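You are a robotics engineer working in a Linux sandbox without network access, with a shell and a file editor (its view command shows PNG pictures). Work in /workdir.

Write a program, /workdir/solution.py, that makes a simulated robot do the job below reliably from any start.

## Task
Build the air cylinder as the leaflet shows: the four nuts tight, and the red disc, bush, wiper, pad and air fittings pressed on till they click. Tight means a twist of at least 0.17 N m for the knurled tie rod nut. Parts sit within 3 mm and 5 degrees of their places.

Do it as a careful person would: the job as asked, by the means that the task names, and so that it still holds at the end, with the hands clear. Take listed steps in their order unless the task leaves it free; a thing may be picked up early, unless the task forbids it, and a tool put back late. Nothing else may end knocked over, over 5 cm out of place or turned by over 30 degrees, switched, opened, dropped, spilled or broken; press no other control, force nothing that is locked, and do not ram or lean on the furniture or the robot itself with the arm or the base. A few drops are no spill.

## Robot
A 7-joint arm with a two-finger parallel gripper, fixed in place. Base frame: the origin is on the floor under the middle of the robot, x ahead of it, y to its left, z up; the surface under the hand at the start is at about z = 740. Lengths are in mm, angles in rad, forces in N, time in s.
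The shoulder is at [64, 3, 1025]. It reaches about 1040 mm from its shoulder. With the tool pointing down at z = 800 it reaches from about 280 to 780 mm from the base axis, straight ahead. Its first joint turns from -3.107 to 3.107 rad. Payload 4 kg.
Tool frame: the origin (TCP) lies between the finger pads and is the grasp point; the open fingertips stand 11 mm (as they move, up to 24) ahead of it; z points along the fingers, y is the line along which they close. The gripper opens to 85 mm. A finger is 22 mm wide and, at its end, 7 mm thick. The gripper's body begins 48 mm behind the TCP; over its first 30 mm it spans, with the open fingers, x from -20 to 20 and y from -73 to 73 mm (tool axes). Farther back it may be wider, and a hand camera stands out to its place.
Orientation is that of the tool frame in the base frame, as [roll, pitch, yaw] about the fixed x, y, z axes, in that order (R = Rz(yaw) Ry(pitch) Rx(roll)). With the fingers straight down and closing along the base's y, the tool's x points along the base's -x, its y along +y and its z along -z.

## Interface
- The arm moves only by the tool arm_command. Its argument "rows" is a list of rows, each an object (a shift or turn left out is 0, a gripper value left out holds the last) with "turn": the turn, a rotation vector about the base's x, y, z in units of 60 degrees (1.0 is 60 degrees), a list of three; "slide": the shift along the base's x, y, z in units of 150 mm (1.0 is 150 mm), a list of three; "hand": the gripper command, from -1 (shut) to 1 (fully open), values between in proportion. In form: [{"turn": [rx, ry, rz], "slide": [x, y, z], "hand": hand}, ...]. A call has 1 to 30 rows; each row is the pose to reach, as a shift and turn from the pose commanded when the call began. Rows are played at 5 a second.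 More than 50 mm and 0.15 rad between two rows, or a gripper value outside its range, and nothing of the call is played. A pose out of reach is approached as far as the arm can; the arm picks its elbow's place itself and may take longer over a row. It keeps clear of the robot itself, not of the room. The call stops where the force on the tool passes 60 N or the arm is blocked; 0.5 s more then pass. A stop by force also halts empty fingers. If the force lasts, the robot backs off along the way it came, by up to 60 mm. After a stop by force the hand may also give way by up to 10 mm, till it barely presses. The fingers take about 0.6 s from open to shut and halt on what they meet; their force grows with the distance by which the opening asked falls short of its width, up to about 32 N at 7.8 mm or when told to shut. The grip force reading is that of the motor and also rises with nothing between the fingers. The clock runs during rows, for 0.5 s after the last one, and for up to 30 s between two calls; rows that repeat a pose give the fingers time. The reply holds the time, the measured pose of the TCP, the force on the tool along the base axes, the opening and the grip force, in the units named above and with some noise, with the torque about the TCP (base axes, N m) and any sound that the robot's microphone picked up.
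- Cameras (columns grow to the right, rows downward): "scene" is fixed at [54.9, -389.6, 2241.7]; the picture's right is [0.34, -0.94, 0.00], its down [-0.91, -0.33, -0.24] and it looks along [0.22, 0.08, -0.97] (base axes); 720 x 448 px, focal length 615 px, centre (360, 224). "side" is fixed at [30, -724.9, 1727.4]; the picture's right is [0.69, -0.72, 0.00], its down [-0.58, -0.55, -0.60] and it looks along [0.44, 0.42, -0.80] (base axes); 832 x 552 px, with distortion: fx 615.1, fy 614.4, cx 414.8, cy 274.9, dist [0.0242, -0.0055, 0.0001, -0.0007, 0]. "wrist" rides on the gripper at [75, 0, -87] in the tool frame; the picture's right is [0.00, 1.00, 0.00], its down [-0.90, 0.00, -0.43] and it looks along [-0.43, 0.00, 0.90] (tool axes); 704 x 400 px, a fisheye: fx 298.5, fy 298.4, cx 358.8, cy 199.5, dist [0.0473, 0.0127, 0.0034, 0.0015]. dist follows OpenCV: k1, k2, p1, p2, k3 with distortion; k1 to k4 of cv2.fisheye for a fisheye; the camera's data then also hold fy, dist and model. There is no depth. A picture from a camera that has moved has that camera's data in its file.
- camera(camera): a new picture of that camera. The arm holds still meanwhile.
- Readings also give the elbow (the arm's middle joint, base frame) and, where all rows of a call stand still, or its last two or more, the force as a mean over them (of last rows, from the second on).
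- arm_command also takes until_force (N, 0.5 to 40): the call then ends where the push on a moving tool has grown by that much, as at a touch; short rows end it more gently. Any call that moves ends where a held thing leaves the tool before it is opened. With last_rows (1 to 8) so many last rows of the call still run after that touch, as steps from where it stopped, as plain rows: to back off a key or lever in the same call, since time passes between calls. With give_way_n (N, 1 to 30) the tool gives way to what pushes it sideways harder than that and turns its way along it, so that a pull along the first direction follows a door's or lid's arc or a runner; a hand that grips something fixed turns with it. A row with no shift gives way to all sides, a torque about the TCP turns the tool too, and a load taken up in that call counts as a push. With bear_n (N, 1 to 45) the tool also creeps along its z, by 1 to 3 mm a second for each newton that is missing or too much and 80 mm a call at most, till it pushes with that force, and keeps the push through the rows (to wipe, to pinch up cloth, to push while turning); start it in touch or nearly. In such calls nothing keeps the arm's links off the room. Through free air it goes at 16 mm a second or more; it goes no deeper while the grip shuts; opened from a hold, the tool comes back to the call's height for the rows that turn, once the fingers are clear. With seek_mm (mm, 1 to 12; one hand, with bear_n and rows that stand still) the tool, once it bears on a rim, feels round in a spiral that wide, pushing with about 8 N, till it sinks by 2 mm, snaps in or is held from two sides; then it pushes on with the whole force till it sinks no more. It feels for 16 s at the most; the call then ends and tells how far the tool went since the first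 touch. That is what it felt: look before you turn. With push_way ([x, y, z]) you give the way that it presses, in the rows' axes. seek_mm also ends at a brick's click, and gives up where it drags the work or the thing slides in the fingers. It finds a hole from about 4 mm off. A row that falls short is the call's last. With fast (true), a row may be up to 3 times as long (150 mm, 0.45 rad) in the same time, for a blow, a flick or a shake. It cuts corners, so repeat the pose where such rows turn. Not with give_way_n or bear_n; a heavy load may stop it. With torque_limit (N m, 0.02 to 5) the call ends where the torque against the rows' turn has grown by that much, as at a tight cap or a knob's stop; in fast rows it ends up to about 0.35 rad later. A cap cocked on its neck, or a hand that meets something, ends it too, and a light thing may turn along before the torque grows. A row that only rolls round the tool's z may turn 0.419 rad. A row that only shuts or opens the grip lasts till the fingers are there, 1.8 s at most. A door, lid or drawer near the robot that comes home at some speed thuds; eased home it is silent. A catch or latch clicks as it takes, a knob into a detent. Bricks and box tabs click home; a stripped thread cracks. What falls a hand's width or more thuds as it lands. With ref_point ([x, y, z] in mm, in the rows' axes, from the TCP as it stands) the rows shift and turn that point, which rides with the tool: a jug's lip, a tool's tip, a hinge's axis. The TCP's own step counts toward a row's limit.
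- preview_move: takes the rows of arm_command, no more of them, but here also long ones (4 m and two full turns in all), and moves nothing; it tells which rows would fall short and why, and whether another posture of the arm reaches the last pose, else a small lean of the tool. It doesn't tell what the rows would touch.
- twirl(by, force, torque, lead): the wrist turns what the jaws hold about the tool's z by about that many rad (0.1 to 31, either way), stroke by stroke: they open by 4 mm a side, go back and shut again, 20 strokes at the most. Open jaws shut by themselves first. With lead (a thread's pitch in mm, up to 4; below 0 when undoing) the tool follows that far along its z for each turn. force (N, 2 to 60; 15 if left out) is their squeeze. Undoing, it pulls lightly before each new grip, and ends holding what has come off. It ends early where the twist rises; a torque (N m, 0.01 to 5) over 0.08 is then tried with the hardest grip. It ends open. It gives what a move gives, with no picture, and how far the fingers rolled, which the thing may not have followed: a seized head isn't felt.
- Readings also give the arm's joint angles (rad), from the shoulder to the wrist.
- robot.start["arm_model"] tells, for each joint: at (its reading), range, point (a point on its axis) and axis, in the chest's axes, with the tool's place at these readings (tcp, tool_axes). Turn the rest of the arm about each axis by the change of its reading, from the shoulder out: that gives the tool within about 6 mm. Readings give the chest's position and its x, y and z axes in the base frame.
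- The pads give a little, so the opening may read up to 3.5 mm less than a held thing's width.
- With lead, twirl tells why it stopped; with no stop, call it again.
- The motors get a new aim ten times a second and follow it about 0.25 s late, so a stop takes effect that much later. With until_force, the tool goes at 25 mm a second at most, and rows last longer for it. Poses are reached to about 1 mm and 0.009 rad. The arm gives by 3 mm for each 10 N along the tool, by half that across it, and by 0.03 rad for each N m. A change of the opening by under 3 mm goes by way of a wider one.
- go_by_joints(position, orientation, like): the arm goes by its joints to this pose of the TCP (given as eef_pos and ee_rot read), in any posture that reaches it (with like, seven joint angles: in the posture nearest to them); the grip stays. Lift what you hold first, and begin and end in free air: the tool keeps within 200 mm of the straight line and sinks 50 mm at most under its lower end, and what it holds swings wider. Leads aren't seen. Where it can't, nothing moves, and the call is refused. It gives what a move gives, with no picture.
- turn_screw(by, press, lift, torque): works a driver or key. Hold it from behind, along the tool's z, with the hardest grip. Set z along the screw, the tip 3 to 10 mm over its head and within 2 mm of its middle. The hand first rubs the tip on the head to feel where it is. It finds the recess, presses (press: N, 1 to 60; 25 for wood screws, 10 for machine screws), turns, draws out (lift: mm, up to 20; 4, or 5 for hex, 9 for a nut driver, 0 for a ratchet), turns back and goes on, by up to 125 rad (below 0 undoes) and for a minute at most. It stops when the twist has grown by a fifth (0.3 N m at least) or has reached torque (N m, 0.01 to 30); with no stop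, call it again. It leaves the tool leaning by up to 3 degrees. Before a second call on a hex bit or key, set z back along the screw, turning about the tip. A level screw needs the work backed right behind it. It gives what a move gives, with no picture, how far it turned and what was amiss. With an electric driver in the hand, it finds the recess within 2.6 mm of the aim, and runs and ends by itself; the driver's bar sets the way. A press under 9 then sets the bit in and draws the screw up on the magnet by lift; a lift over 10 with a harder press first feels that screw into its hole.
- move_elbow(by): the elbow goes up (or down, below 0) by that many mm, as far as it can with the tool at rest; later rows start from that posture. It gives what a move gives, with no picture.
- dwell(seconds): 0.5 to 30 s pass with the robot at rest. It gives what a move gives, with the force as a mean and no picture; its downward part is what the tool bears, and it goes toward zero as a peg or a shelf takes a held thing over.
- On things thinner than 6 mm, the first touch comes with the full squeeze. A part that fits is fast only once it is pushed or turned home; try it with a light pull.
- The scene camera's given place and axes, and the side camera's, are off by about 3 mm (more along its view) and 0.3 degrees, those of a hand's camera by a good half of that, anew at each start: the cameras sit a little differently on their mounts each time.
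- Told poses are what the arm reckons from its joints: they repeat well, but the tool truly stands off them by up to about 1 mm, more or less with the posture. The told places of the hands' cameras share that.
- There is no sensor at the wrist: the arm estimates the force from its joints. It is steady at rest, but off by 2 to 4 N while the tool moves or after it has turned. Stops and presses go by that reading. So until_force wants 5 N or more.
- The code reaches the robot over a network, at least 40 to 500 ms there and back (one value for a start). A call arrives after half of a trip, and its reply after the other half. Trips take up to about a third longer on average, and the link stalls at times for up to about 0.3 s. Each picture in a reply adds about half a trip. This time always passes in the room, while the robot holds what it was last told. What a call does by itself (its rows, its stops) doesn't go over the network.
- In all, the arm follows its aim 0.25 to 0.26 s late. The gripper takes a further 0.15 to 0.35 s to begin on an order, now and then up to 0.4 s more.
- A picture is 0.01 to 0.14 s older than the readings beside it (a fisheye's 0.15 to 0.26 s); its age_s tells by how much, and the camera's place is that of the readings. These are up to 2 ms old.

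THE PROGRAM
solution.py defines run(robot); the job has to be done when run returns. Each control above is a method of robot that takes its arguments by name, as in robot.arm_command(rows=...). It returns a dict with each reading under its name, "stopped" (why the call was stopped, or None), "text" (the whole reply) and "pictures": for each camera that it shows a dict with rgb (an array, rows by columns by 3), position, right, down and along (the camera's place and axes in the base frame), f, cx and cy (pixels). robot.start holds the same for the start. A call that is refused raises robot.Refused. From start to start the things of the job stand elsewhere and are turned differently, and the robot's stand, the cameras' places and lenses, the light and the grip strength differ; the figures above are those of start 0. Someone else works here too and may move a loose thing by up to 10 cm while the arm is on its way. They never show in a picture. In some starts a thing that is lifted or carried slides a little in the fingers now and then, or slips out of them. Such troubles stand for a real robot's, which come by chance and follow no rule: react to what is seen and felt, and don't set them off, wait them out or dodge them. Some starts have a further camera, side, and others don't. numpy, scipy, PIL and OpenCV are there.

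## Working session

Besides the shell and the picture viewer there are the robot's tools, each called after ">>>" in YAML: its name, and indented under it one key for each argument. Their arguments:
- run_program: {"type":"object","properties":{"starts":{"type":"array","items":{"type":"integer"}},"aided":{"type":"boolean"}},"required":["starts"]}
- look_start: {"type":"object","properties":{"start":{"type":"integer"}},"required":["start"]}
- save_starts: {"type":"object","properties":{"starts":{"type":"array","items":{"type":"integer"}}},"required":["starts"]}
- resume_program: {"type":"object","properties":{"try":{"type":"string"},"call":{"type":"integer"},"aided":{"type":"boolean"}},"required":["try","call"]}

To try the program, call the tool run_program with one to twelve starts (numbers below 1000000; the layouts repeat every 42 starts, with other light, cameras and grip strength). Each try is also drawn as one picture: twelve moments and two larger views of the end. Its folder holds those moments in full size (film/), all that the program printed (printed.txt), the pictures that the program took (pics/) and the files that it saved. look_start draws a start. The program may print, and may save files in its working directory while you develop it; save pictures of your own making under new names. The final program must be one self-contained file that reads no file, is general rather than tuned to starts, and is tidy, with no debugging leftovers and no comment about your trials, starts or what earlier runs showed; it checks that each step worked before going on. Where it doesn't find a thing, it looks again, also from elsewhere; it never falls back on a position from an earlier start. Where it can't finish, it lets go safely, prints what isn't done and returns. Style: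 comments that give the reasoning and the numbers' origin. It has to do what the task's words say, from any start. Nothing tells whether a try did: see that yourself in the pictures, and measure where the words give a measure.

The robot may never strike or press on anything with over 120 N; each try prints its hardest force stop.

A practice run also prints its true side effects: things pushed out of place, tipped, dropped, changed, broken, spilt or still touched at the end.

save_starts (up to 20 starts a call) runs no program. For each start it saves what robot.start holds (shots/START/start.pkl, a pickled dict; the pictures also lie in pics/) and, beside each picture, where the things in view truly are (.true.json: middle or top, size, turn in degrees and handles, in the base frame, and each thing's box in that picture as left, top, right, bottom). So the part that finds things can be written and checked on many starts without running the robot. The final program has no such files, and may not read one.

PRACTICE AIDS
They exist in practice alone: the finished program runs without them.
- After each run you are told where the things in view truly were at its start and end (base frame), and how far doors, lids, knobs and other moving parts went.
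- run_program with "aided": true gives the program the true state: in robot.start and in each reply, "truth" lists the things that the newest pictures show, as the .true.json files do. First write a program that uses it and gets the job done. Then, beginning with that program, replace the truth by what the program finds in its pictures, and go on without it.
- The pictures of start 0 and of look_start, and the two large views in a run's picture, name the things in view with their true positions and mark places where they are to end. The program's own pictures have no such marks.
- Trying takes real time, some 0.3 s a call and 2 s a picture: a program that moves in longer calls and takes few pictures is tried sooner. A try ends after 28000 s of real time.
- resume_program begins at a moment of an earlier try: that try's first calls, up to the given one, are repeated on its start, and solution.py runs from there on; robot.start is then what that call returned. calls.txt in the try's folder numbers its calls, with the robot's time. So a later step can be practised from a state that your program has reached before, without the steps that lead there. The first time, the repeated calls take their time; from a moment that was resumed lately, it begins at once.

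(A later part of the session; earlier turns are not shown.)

View /tmp/a.png

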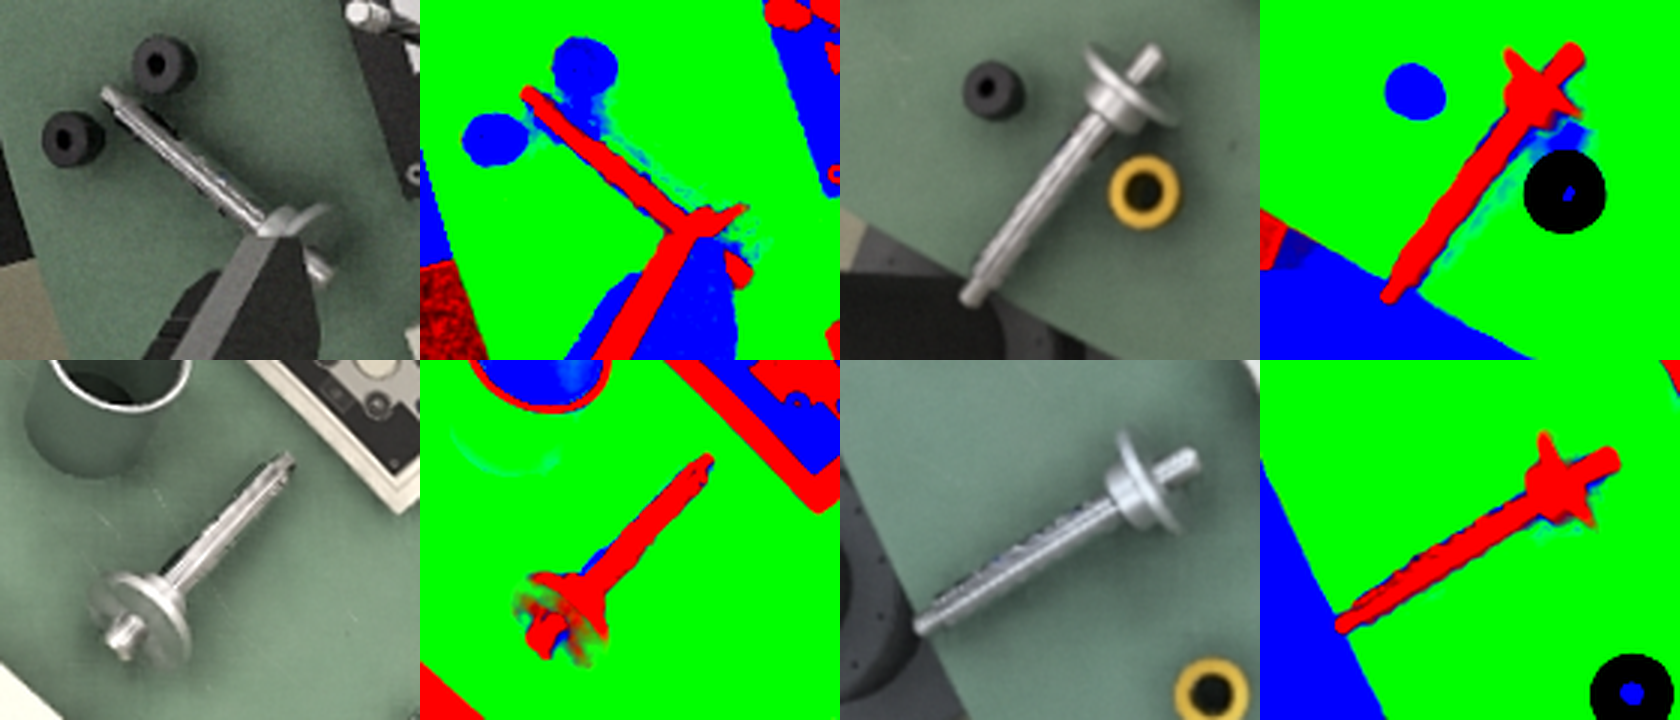

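```bash
cd /workdir; ls; ls dev dev/src; wc -l dev/src/*
```

```text
dev
pics
runs
shots
solution.py
start0
dev:
base0.py
base1.py
det.py
devlog.py
e1.py
e10.py
e2.py
e3.py
e4.py
e5.py
e6.py
e7.py
e8.py
e9.py
exp.py
kin0.py
lg
meas.py
mont.py
off.py
src

dev/src:
10_geom.py
20_view.py
30_arm.py
45_shapes.py
50_chart.py
55_fixture.py
60_bench.py
  126 dev/src/10_geom.py
  109 dev/src/20_view.py
  149 dev/src/30_arm.py
  250 dev/src/45_shapes.py
  113 dev/src/50_chart.py
   54 dev/src/55_fixture.py
  139 dev/src/60_bench.py
  940 total
```

```bash
cd /workdir/dev; cat src/10_geom.py src/20_view.py src/30_arm.py
```

```text
import cv2
import numpy as np
from scipy import ndimage
from scipy.optimize import least_squares
from scipy.spatial.transform import Rotation

# ---------------------------------------------------------------------------------------------
# Geometry and the hand camera
# ---------------------------------------------------------------------------------------------

UP = np.array([0.0, 0.0, 1.0])
BENCH = 740.0  # height of the work surface, from the robot's description


def vec(*values):
    return np.array(values, float)


def norm(v):
    return np.linalg.norm(v, axis=-1)


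def unit(v):
    v = np.asarray(v, float)
    return v / (norm(v)[..., None] + 1e-12)


def wrap(angle):
    return (angle + np.pi) % (2 * np.pi) - np.pi


def level(angle):
    """The horizontal unit vector(s) with this heading."""
    return np.stack([np.cos(angle), np.sin(angle), np.zeros_like(angle, float)], -1)


def heading(v):
    return np.arctan2(v[1], v[0])


def at_height(p, z):
    return vec(p[0], p[1], z)


def rot(rotvec):
    return cv2.Rodrigues(np.asarray(rotvec, float))[0]


def rotvec_of(matrix):
    return Rotation.from_matrix(matrix).as_rotvec()


def angle_between(a, b):
    return np.arctan2(norm(np.cross(a, b)), np.sum(a * b, -1))


def swing(a, b):
    """The shortest turn from direction a to direction b, as a rotation vector."""
    return unit(np.cross(a, b)) * angle_between(a, b)


def hand_axes(yaw, lean=(0, 0, 0)):
    """Tool axes with the fingers down and the camera's side toward yaw, then leant."""
    return rot(lean) @ rot(UP * yaw) @ np.diag([1.0, -1.0, -1.0])


def yaw_and_lean(axes):
    lean = swing(-UP, axes[:, 2])
    return heading((rot(-lean) @ axes)[:, 0]), lean


def sample(image, uv):
    """Bilinear values of an image at pixel positions of any shape."""
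    flat = uv.reshape(-1, 2).astype(np.float32)
    count = len(flat)
    grid = np.resize(flat, (count // 1024 + 1, 1024, 2))  # remap wants sides under 32767
    values = cv2.remap(image, grid, None, cv2.INTER_LINEAR, borderMode=cv2.BORDER_REPLICATE)
    return values.reshape((-1,) + image.shape[2:])[:count].reshape(uv.shape[:-1] + image.shape[2:])


class Pose:
    def __init__(self, pos, axes=np.eye(3)):
        self.pos, self.axes = np.asarray(pos, float), axes

    def out(self, points):
        """From this frame to the outer one."""
        return np.asarray(points, float) @ self.axes.T + self.pos

    def into(self, points):
        return (points - self.pos) @ self.axes

    def __mul__(self, inner):
        return Pose(self.out(inner.pos), self.axes @ inner.axes)

    def inverse(self):
        return Pose(-self.pos @ self.axes, self.axes.T)

    @property
    def axis(self):
        return self.axes[:, 2]


def standing(pos, axis=UP):
    return Pose(pos, rot(swing(UP, axis)) if axis[2] > -0.999 else np.diag([1.0, -1.0, -1.0]))


class Solid:
    """A box, or a cylinder where only one half width is given, from low to top along its z."""

    def __init__(self, pose, halves, low, top):
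        self.pose = pose * Pose(UP * (low + top) / 2)
        self.half = vec(*halves, (top - low) / 2)

    def gap(self, points):
        """Distance of points from its surface; below 0 inside."""
        p = abs(self.pose.into(points))
        if len(self.half) == 2:
            p = np.stack([np.hypot(p[..., 0], p[..., 1]), p[..., 2]], -1)
        p -= self.half
        return norm(np.maximum(p, 0)) + np.minimum(p.max(-1), 0)


def gap_to(solids, points):
    return np.min([solid.gap(points) for solid in solids] + [np.full(points.shape[:-1], 99.0)], 0)


def tip_ahead(opening):
    """How far the fingertips stand ahead of the TCP. They swing on 57.5 mm links, which gives
    the described 11 mm when open and 24 mm when shut."""
    return np.sqrt(57.5 ** 2 - (opening / 2 - 5.5) ** 2) - 33.2


def finger_prisms(opening):
    """The gripper's pieces as (half width in x, outline in y and z), measured in the hand
    camera's pictures: pad, its backing, inner link, middle joint, outer link; then the palm."""
    y, z = opening / 2, tip_ahead(opening)
    one_side = [
        (11.0, [(y, z), (y + 7, z), (y + 7, z - 38), (y, z - 38)]),
        (8.0, [(y + 7, z - 9), (y + 13, z - 11), (y + 13, z - 38), (y + 7, z - 38)]),
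        (14.0, [(y, z - 38), (y + 13, z - 37), (22, -72), (8, -66)]),
        (8.0, [(y + 10, z - 42), (y + 28, z - 45), (y + 28, z - 62), (y + 4, z - 62)]),
        (14.0, [(y + 20, z - 44), (y + 32, z - 45), (71, -78), (56, -78)])]
    prisms = [(w, np.array(o) * [side, 1]) for w, o in one_side for side in (1, -1)]
    return prisms + [(20.0, vec((-25, -52), (25, -52), (40, -78), (-40, -78)))]


def ramp(x, zero, one):
    return np.clip((x - zero) / (one - zero), 0, 1)


# Where the description puts the hand camera in the tool's frame (axes: right, down, along).
CAMERA = Pose([75, 0, -87], rot([0, -0.445, 0]) @ rot(UP * np.pi / 2))


class View:
    """A picture of the hand camera (a fisheye) with its place, and the colours in it."""

    def __init__(self, picture, tool, opening, mount):
        self.rgb = np.asarray(picture["rgb"], np.float32)
        self.focal = vec(picture["f"], picture["fy"])
        self.centre = vec(picture["cx"], picture["cy"])
        self.lens = np.r_[picture["dist"][::-1], 1.0]
        u, _, vt = np.linalg.svd(np.array([picture[k] for k in ("right", "down", "along")]).T)
        self.told, self.tool = Pose(picture["position"], u @ vt), tool
        carried = tool * CAMERA
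        self.offset = np.r_[self.told.pos - carried.pos, rotvec_of(self.told.axes @ carried.axes.T)]
        self.pos, self.axes = carried.pos, carried.axes
        self.clear = self._outside_gripper(opening)
        self.remount(mount)
        self._colours = {}

    def remount(self, mount):
        """Corrects the told place: by a shift and a turn in the camera's own axes (six numbers),
        and by its mean offset from the place where the tool's reading puts it (six more)."""
        axes = rot(-mount[9:]) @ self.told.axes
        self.pos = self.told.pos - mount[6:9] + axes @ mount[:3]
        self.axes = axes @ rot(mount[3:6])

    def project(self, points):
        q = (points - self.pos) @ self.axes
        off = np.hypot(q[..., 0], q[..., 1]) + 1e-9
        angle = np.minimum(np.arctan2(off, q[..., 2]), 1.5)
        scale = angle * np.polyval(self.lens, angle * angle) / off
        return q[..., :2] * scale[..., None] * self.focal + self.centre

    def sees(self, uv):
        return sample(self.clear, uv)

    def _outside_gripper(self, opening):
        mask = np.zeros(self.rgb.shape[:2], np.uint8)
        cv2.circle(mask, tuple(int(c) for c in self.centre), 345, 1, -1)  # the lens' bright disc
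        mask[:2] = mask[-2:] = mask[:, :2] = mask[:, -2:] = 0
        for half, outline in finger_prisms(opening):
            corners = vec(*[(x, y, z) for x in (half, -half) for y, z in outline])
            uv = self.project(self.tool.out(corners))
            cv2.fillConvexPoly(mask, cv2.convexHull(np.round(uv).astype(np.int32)), 0)
        mask = cv2.morphologyEx(mask, cv2.MORPH_OPEN, np.ones((15, 15), np.uint8))  # chinks
        return cv2.erode(mask, np.ones((7, 7), np.uint8)).astype(np.float32)

    def colour(self, name):
        """How much (0 to 1) each pixel is of that colour. Light and colour cast vary, so the
        log ratios of red and blue to green, and log brightness, count from the green mat's."""
        if not self._colours:
            r, g, b = cv2.split(np.log(cv2.GaussianBlur(self.rgb, (0, 0), 0.6) + 10))
            tones = np.stack([r - g, b - g, g])
            greenish = (tones[0] < -0.11) & (tones[1] < 0) & (g > 4) & (self.clear > 0)
            mat = np.median(tones[:, greenish], 1) if greenish.sum() > 500 else vec(-.17, -.15, 5)
            self._colours["tones"] = tones - mat[:, None, None].astype(np.float32)
        if name not in self._colours:
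            self._colours[name] = COLOURS[name](*self._colours["tones"]).astype(np.float32)
        return self._colours[name]


def greyness(r, b):
    return ramp(r + b, 0.08, 0.2) * ramp(abs(r - b - 0.03), 0.24, 0.14)


# Typical (red, blue, brightness) against the mat: black (.16, .15, -.7), metal and white (.18,
# .14, .4), blue (-.2, .6), brown (.29, .03, -.5), red (1.2, .1), yellow and brass (.3, -.7),
# green (-.46, -.33). The ramps lie about half way between neighbours.
COLOURS = {
    "mat": lambda r, b, v: ramp(np.hypot(r, b), 0.16, 0.08) * ramp(v, -0.9, -0.6),
    "black": lambda r, b, v: np.maximum(greyness(r, b) * ramp(v, -0.15, -0.45),
                                        ramp(v, -0.5, -0.8) * ramp(abs(r - b), 0.24, 0.14)),
    "light": lambda r, b, v: greyness(r, b) * ramp(v, -0.35, -0.05),
    "grey": lambda r, b, v: greyness(r, b),
    "blue": lambda r, b, v: ramp(b - r, 0.18, 0.5),
    "brown": lambda r, b, v: (ramp(r - b, 0.09, 0.19) * ramp(v, -0.05, -0.3) * ramp(r, 0.6, 0.45)
                              * ramp(b, -0.2, -0.1)),
    "red": lambda r, b, v: ramp(r, 0.4, 0.75) * ramp(b, -0.35, -0.2),
    "yellow": lambda r, b, v: ramp(r - b, 0.2, 0.45) * ramp(b, -0.05, -0.2),
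    "green": lambda r, b, v: ramp(r, -0.1, -0.3) * ramp(b, -0.05, -0.18),
}


# ---------------------------------------------------------------------------------------------
# The arm
# ---------------------------------------------------------------------------------------------

class Setback(Exception):
    """A step did not go as meant; the caller may put things right and try again."""


class Arm:
    """Moves by poses. Rows count from the commanded pose, which the robot doesn't tell; it is
    kept here as `aim`, and learnt anew from the readings after every stop."""

    def __init__(self, robot):
        self.robot = robot
        self.opening_asked = 85.0
        self.sounds = ""
        self._take(robot.start)
        self._forget_aim()
        model = robot.start["arm_model"]
        points = np.array(model["point"]) + robot.start["chest position"]
        self.shoulder = at_height(points[0], points[1][2])
        self.upper = norm(points[3] - points[1])
        self.fore = norm(points[5] - points[3])
        self.hand = norm(np.array(model["tcp"]) - model["point"][5])
        self.limits = np.array(model["range"])

    def _take(self, reply):
        self.reply = reply
        self.pos = np.array(reply["eef_pos"], float)
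        self.axes = Rotation.from_euler("xyz", reply["ee_rot"]).as_matrix()
        self.force = np.array(reply["contact_force"], float)
        self.opening = reply["opening"]
        self.stopped = reply["stopped"]
        self.sounds += " ".join(s for s in reply["text"].lower().split("\n") if "sound" in s)

    def _forget_aim(self):
        self.aim, self.aim_axes, self.agreed = self.pos, self.axes, 0

    def _learn_aim(self):
        """Free moves end up to 0.6 mm off at random, so their running mean is the aim's error."""
        self.agreed = 1 if norm(self.pos - self.aim) > 1.6 else min(self.agreed + 1, 6)
        self.aim = self.aim + (self.pos - self.aim) / self.agreed
        self.aim_axes = rot(rotvec_of(self.axes @ self.aim_axes.T) / self.agreed) @ self.aim_axes

    def call(self, control, **arguments):
        try:
            reply = getattr(self.robot, control)(**arguments)
        except self.robot.Refused as refusal:
            raise Setback(f"the robot refused a move: {refusal}")
        if "eef_pos" in reply:
            self._take(reply)
        return reply

    def posture(self, pos, axes, margin=0.1):
        """Joint angles with the elbow straight up, or None where the pose is out of reach."""
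        wrist = pos - axes[:, 2] * self.hand - self.shoulder
        a, b, d = self.upper, self.fore, norm(wrist)
        if not a - b < d < a + b - 80 * margin:
            return None
        bend = np.arccos((d * d - a * a - b * b) / (2 * a * b))
        lift = angle_between(wrist, UP) - np.arctan2(b * np.sin(bend), a + b * np.cos(bend))
        m = (rot(UP * heading(wrist)) @ rot([0, lift + bend, 0])).T @ axes @ np.diag([-1, -1, 1])
        joints = vec(heading(wrist), lift, 0, bend, -np.arctan2(m[1, 2], m[0, 2]),
                     np.arccos(np.clip(m[2, 2], -1, 1)), -np.arctan2(m[2, 1], -m[2, 0]))
        inside = (joints > self.limits[:, 0] + margin) & (joints < self.limits[:, 1] - margin)
        return joints if inside.all() else None

    def bearing(self, pos):
        return heading(pos - self.shoulder)

    def radius(self, pos):
        return norm((pos - self.shoulder)[:2])

    def polar(self, bearing, radius, z):
        return at_height(self.shoulder + radius * level(bearing), z)

    def play(self, poses, opening=None, **options):
        """Sends poses as rows, 30 to a call. False if a call was stopped or fell short."""
        if opening is not None:
            self.opening_asked = float(np.clip(opening, 0, 85))
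        for first in range(0, len(poses), 30):
            batch = poses[first:first + 30]
            rows = [{"slide": ((pos - self.aim) / 150).tolist(),
                     "turn": (rotvec_of(axes @ self.aim_axes.T) / (np.pi / 3)).tolist(),
                     "hand": self.opening_asked / 42.5 - 1} for pos, axes in batch]
            reply = self.call("arm_command", rows=rows, **options)
            self.aim, self.aim_axes = batch[-1]
            if self.stopped or "out of reach" in reply["text"] or "bear_n" in options:
                self._forget_aim()
                return False
        return True

    def line(self, pos, axes=None, step=40.0, start=None):
        """Poses along a straight line; a row may be 50 mm and 0.15 rad long at most."""
        pos0, axes0 = start or (self.aim, self.aim_axes)
        turn = np.zeros(3) if axes is None else rotvec_of(axes @ axes0.T)
        count = int(max(norm(pos - pos0) / step, norm(turn) / 0.13)) + 1
        return [(pos0 + (pos - pos0) * s, rot(turn * s) @ axes0)
                for s in np.arange(1, count + 1) / count]

    def arc(self, pos, axes, start=None):
        """Poses round the robot's axis. The yaw is counted from the outward direction, which is
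        the middle of the last joint's range, so the way never crosses that joint's end."""
        ends = []
        for p, a in (start or (self.aim, self.aim_axes), (pos, axes)):
            yaw, lean = yaw_and_lean(a)
            bearing = self.bearing(p)
            outward = self.bearing(p - a[:, 2] * self.hand)
            ends.append(vec(bearing, self.radius(p), p[2], wrap(yaw - outward) + outward,
                            *rot(-UP * bearing) @ lean))
        d = ends[1] - ends[0]
        length = norm(vec(d[0] * max(ends[0][1], ends[1][1]), d[1], d[2]))
        turn = abs(d[3]) + norm(d[4:]) + abs(d[0]) * max(norm(ends[0][4:]), norm(ends[1][4:]))
        count = int(max(length / 42, turn / 0.13)) + 1
        return [(self.polar(*w[:3]), hand_axes(w[3], rot(UP * w[0]) @ w[4:]))
                for w in ends[0] + np.outer(np.arange(1, count + 1) / count, d)]

    def follow(self, poses, opening=None):
        """Plays a way through free air and rests at its end, so that a picture may follow."""
        if not self.play(poses + poses[-1:], opening):
            raise Setback(f"the arm did not get through ({self.stopped or 'out of reach'})")
        self._learn_aim()

    def move(self, pos, axes=None, step=40.0, opening=None):
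        self.follow(self.line(pos, axes, step), opening)

    def settle(self, pos, axes, within=0.3):
        """The arm ignores steps under a millimetre and ends others a little off, so a pose is
        taken anew from 2 mm higher until it is hit closely enough sideways."""
        self.move(pos, axes)
        for attempt in range(8):
            if norm((pos - self.pos)[:2]) < within + 0.02 * attempt:
                break
            self.move(pos + UP * (2.0, 0.0, 1.5, -0.5)[attempt % 4], axes)

    def set_opening(self, opening):
        self.play([(self.aim, self.aim_axes)] * 2, opening)

    def touch(self, pos, force, step=5.0):
        """Moves toward pos at 25 mm/s or less; True if it met something on the way."""
        return not self.play(self.line(pos, step=step), until_force=force)

    def straighten(self, pos, axes):
        """Goes to a pose by the joints, so that the elbow ends straight up."""
        self.call("go_by_joints", position=pos.tolist(), like=self.posture(pos, axes, 0).tolist(),
                  orientation=Rotation.from_matrix(axes).as_euler("xyz").tolist())
        self._forget_aim()
```

```bash
cd /workdir/dev; cat src/45_shapes.py
```

```text
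# ---------------------------------------------------------------------------------------------
# The parts' shapes, and fitting them to pictures
# ---------------------------------------------------------------------------------------------

def circle(radius, z, centre=(0, 0)):
    """Points and tangents round a level circle."""
    angles = np.linspace(0, 2 * np.pi, int(16 + 1.3 * radius), endpoint=False)
    return level(angles) * radius + vec(*centre, z), level(angles + np.pi / 2)


def stretch(a, b):
    """Points and tangents along a straight edge, short of its corners."""
    count = int(norm(b - a) / 4) + 1
    return a + np.outer((np.arange(count) + 0.5) / count, b - a), np.tile(unit(b - a), (count, 1))


class Shape:
    """A turned part as it is to be fitted: bands (top, radius, colour of the faces, colour of
    the side) from its foot at z = 0 up. Polished sides mirror the room and have no colour.
    grip is the band that the fingers hold; tips is the height of their ends then."""

    round = True

    def __init__(self, name, bands, bore, grip, tips, count=1):
        self.name, self.bore, self.tips, self.count = name, bore, tips, count
        self.bands = [(low, *band) for low, band in zip([0] + [b[0] for b in bands], bands)]
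        self.height = bands[-1][0]
        self.radius = max(band[1] for band in bands)
        self.width = 2 * bands[grip][1]
        self.flat = self.height < 10

    def edges(self, eye):
        found = [circle(self.bore, z) for z in (0, self.height) if self.bore]
        for low, top, radius, _, _ in self.bands:
            found += [circle(radius, low), circle(radius, top)]
            if norm(eye[:2]) > 1.5 * radius:
                for side in (1, -1):
                    p = radius * level(heading(eye) + side * np.arccos(radius / norm(eye[:2])))
                    found.append(stretch(p + UP * low, p + UP * top))
        return found

    def surfaces(self, eye, rays, shrink):
        """Per surface: the distance along each ray, whether the ray meets it, and its colour."""
        a, b = np.sum(rays[:, :2] ** 2, 1) + 1e-12, rays[:, :2] @ eye[:2]
        bore = self.bore and self.bore + shrink
        for low, top, radius, face, side in self.bands:
            low, top, radius = low + shrink, top - shrink, radius - shrink
            for z in (low, top):
                t = (z - eye[2]) / (rays[:, 2] + 1e-12)
                r = norm(eye[:2] + rays[:, :2] * t[:, None])
                yield t, (r <= radius) & (r >= bore), face
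            for r, sign, colour in ((radius, -1, side), (bore, 1, side if self.flat else "")):
                root = b * b - a * (eye[:2] @ eye[:2] - r * r)
                t = (sign * np.sqrt(np.maximum(root, 0)) - b) / a
                z = eye[2] + t * rays[:, 2]
                yield t, (root > 0) & (z > low) & (z < top), colour

    def cast(self, eye, points, shrink=0.0):
        """Distance and colour ("air" for none) of what is first met toward each point."""
        depth, seen = np.full(len(points), np.inf), np.full(len(points), "air", "U6")
        for t, met, colour in self.surfaces(eye, unit(points - eye), shrink):
            nearer = met & (t > 0) & (t < depth)
            depth[nearer], seen[nearer] = t[nearer], colour
        return depth, seen

    def outline(self, eye):
        """The edges seen from eye: points, the way across each, the colours ahead and behind."""
        points, along = map(np.concatenate, zip(*self.edges(eye)))
        across = unit(np.cross(along, points - eye))
        keep = self.cast(eye, points, 0.1)[0] > norm(points - eye) - 0.05
        points, across = points[keep], across[keep]
        return (points, across, self.cast(eye, points + 1.2 * across)[1],
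                self.cast(eye, points - 1.2 * across)[1])

    def lowest(self, axis):
        """Height of the lowest point over the origin when the part's axis points this way."""
        sine = np.hypot(axis[0], axis[1])
        return min(z * axis[2] - radius * sine for low, top, radius, _, _ in self.bands
                   for z in (low, top))

    def resting(self, spot, axis=UP):
        """The pose with this axis in which its middle is over spot and it rests at that height."""
        return standing(at_height(spot - axis * self.height / 2, spot[2] - self.lowest(axis)), axis)

    def attitudes(self):
        """Its axis in each way that it can rest: upright, on its side, on its head."""
        if self.flat or not self.round:
            return [UP]
        weight = np.average([(low + top) / 2 for low, top, *_ in self.bands], weights=[
            (top - low) * (r * r - self.bore ** 2) for low, top, r, _, _ in self.bands])
        lying = min((vec(np.sin(a), 0, np.cos(a)) for a in np.radians(np.arange(65, 106))),
                    key=lambda axis: weight * axis[2] - self.lowest(axis))
        return [UP, lying] + [-UP] * (self.height < 40)

    def solids(self, pose):
        return [Solid(pose, [radius], low, top) for low, top, radius, _, _ in self.bands]


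class Cord(Shape):
    """An O-ring: its outline runs at the cord's radius from its middle circle."""

    def outline(self, eye):
        half = self.height / 2
        middle, along = circle(self.radius - half, half)
        across = unit(np.cross(along, middle - eye))
        across = np.r_[across, -across]
        return (np.r_[middle, middle] - half * across, across, np.full(len(across), "black"),
                np.full(len(across), "air"))


class Plate(Shape):
    """A level face with holes, given by its corners; bands may stand on it."""

    round = False

    def __init__(self, corners, holes, face, *arguments):
        super().__init__(*arguments)
        self.corners, self.holes, self.face = np.array(corners, float), holes, face

    def edges(self, eye):
        corners = [at_height(c, self.face) for c in self.corners]
        return (super().edges(eye) + [circle(r, self.face, (x, y)) for x, y, r in self.holes]
                + [stretch(a, b) for a, b in zip(corners, corners[1:] + corners[:1])])

    def surfaces(self, eye, rays, shrink):
        yield from super().surfaces(eye, rays, shrink)
        t = (self.face - shrink - eye[2]) / (rays[:, 2] + 1e-12)
        x, y = (eye[:2] + rays[:, :2] * t[:, None]).T
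        met = np.zeros(len(t), bool)
        for a, b in zip(self.corners, np.roll(self.corners, 1, 0)):
            met ^= ((a[1] > y) != (b[1] > y)) & (x < a[0])  # all edges run along x or y
        for hole_x, hole_y, r in self.holes:
            met &= np.hypot(x - hole_x, y - hole_y) > r
        yield t, met, "light"

    def solids(self, pose):
        return super().solids(pose) + [Solid(pose, (40, 40), 6, self.face),
                                       Solid(pose * Pose([55, 0, 0]), (15, 13), 6, self.face)]


def ring(name, colour, outside, bore, height):
    return Shape(name, [(height, outside / 2, colour, colour)], bore / 2, 0, 0.8)


TIE_RODS = [(30, 30), (-30, -30), (30, -30), (-30, 30)]  # crosswise, the order of tightening
PORT = 58.0  # from the cylinder's axis to the port in either lug

SEAL = Cord("barrel seal", [(4, 29, "black", "black")], 25, 0, 0.2)
ROD = Shape("piston rod", [(14, 6, "", ""), (19, 24.5, "light", ""), (33, 13.8, "light", "light"),
                           (125, 8, "", ""), (137, 4.8, "light", "")], 0, 3, 98)
BLUE = ring("piston seal", "blue", 49, 28.2, 8)
BROWN = ring("sensor ring", "brown", 46, 28.2, 6)
RED = ring("retaining disc", "red", 49, 16.4, 8)
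YELLOW = ring("cushion ring", "yellow", 34, 16.4, 6)
BARREL = Shape("cylinder barrel", [(64, 28, "light", "")], 25, 0, 46)
HEAD = Plate([(-40, -40), (40, -40), (40, -13), (70, -13), (70, 13), (40, 13), (40, 40), (-40, 40)],
             [(x, y, 4.7) for x, y in TIE_RODS] + [(PORT, 0, 5.2), (0, 0, 11)], 24,
             "cylinder head", [(24, 16.7, "", ""), (36, 16.7, "light", "light")], 12, 1, 25.5)
NUT = Shape("tie rod nut", [(9, 8.2, "black", "black"), (22.6, 12, "black", "black")], 0, 1, 10, 4)
BUSH = Shape("rod bush", [(16, 10.8, "yellow", "yellow"), (24, 14, "yellow", "yellow")], 8.4, 1, 17)
WIPER = Shape("rod wiper ring", [(6.5, 14, "green", "green"), (8, 12.6, "green", "green")], 8.3, 0,
              1.5)
PAD = Shape("pressure pad", [(18, 13.5, "black", "black"), (24, 20, "light", "light")], 0, 1, 12)
FITTING = Shape("air fitting", [(9, 4.8, "yellow", "yellow"), (16, 8, "", ""), (25, 7, "", ""),
                                (29, 6.5, "blue", "blue")], 0, 2, 17, 2)


def seen_outline(shape, pose, view):
    """A part's outline in a view. Lying, its polished sides mirror the light ceiling."""
    points, across, *sides = shape.outline(pose.into(view.pos))
    if abs(pose.axis[2]) < 0.5:
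        sides = [np.where(side == "", "light", side) for side in sides]
    return points, across, *sides


def likeness(shape, pose, views, shifts=np.zeros((1, 3))):
    """For each shift of the pose, how well (up to 1) the part's colours end at its outline."""
    total, seen, count = np.zeros(len(shifts)), np.zeros(len(shifts)), 0
    for view in views:
        points, across, ahead, behind = seen_outline(shape, pose, view)
        step = max(1.2, 1.3 * norm(view.pos - pose.pos) / view.focal[0])  # past the blur
        for colour in set(ahead) | set(behind):
            side = (ahead == colour).astype(float) - (behind == colour)
            if colour in COLOURS and side.any():
                edge, inward = points[side != 0], (across * side[:, None])[side != 0] * step
                inside = view.project(pose.out(edge + inward) + shifts[:, None])
                outside = view.project(pose.out(edge - inward) + shifts[:, None])
                clear = view.sees(inside) * view.sees(outside)
                image = view.colour(colour)
                total += np.sum(clear * sample(image, inside) * (1 - sample(image, outside)), 1)
                seen += clear.sum(1)
                count += len(edge)
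    return total / np.maximum(seen, 0.4 * count + 1e-9)


def trace_edges(shape, pose, view, reach):
    """Seeks each edge of the outline within reach pixels. Gives the part's points, where they
    are seen, the direction across the edge (out of the part), and how clear the edge is."""
    points, across, ahead, behind = seen_outline(shape, pose, view)
    swap = ~np.isin(behind, list(COLOURS))
    across = np.where(swap[:, None], -across, across)
    inner, outer = np.where(swap, ahead, behind), np.where(swap, behind, ahead)
    uv = view.project(pose.out(points))
    normal = unit(view.project(pose.out(points + 0.1 * across)) - uv)
    steps = np.arange(-reach - 1, reach + 1.01, 0.25)
    line = uv[:, None] + steps[:, None] * normal[:, None]
    slope = norm(ndimage.gaussian_filter1d(sample(view.rgb, line), 2.5, 1, order=1, mode="nearest"))
    liking = np.tile(np.exp(-(steps / reach) ** 2), (len(uv), 1))
    for colour in set(inner) & set(COLOURS):
        own = (inner == colour) & (outer != colour)
        shift = 1.5 * normal[own, None]
        image = view.colour(colour)
        liking[own] *= 0.15 + ramp(sample(image, line[own] - shift)
                                   - sample(image, line[own] + shift), 0, 0.7)
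    peaks = (slope[:, 4:-4] >= slope[:, 3:-5]) & (slope[:, 4:-4] > slope[:, 5:-3])
    merit = (slope * liking)[:, 4:-4] * peaks
    best, rows = merit.argmax(1) + 4, np.arange(len(uv))
    before, peak, after = (slope[rows, best + k] for k in (-1, 0, 1))
    offset = steps[best] + 0.125 * (after - before) / np.maximum(2 * peak - before - after, 1e-6)
    weight = ramp(merit.max(1), 0.3, 2.0) * view.sees(line[:, 0]) * view.sees(line[:, -1])
    weight *= np.where(np.isin(inner, list(COLOURS)) & (inner != outer), 1.0, 0.25)
    keep = weight > 0.05
    return points[keep], (uv + offset[:, None] * normal)[keep], normal[keep], weight[keep]


def refine(shape, pose, views, spread=(20, 20, 20), tilt=1.0, reaches=(4, 2.5, 1.5)):
    """Fits a pose to the edges in the views. spread (mm) and tilt (rad) tell how far it may
    be off. Chamfers and blur make outlines a little thinner; that is fitted along."""
    middle = pose.out(UP * shape.height / 2)
    known = vec(*spread, tilt, tilt, 1e-3 if shape.round else 1.0, 0.5)

    def moved(x):
        turn = rot(pose.axes @ x[3:6])
        return Pose(middle + x[:3] + turn @ (pose.pos - middle), turn @ pose.axes)

    def misses(x):
        at, found = moved(x), []
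        for view, (points, uv, normal, weight) in zip(views, traces):
            miss = np.sum((view.project(at.out(points)) - uv) * normal, 1) + x[6]
            found.append(weight * miss / np.sqrt(0.25 + miss * miss))  # stray edges count little
        return np.concatenate(found + [x / known])

    x = np.zeros(7)
    for reach in reaches:
        traces = [trace_edges(shape, moved(x), view, reach) for view in views]
        x = least_squares(misses, x, x_scale=np.minimum(known, [1, 1, 1, .05, .05, .05, 1]),
                          max_nfev=15).x
    return moved(x)
```

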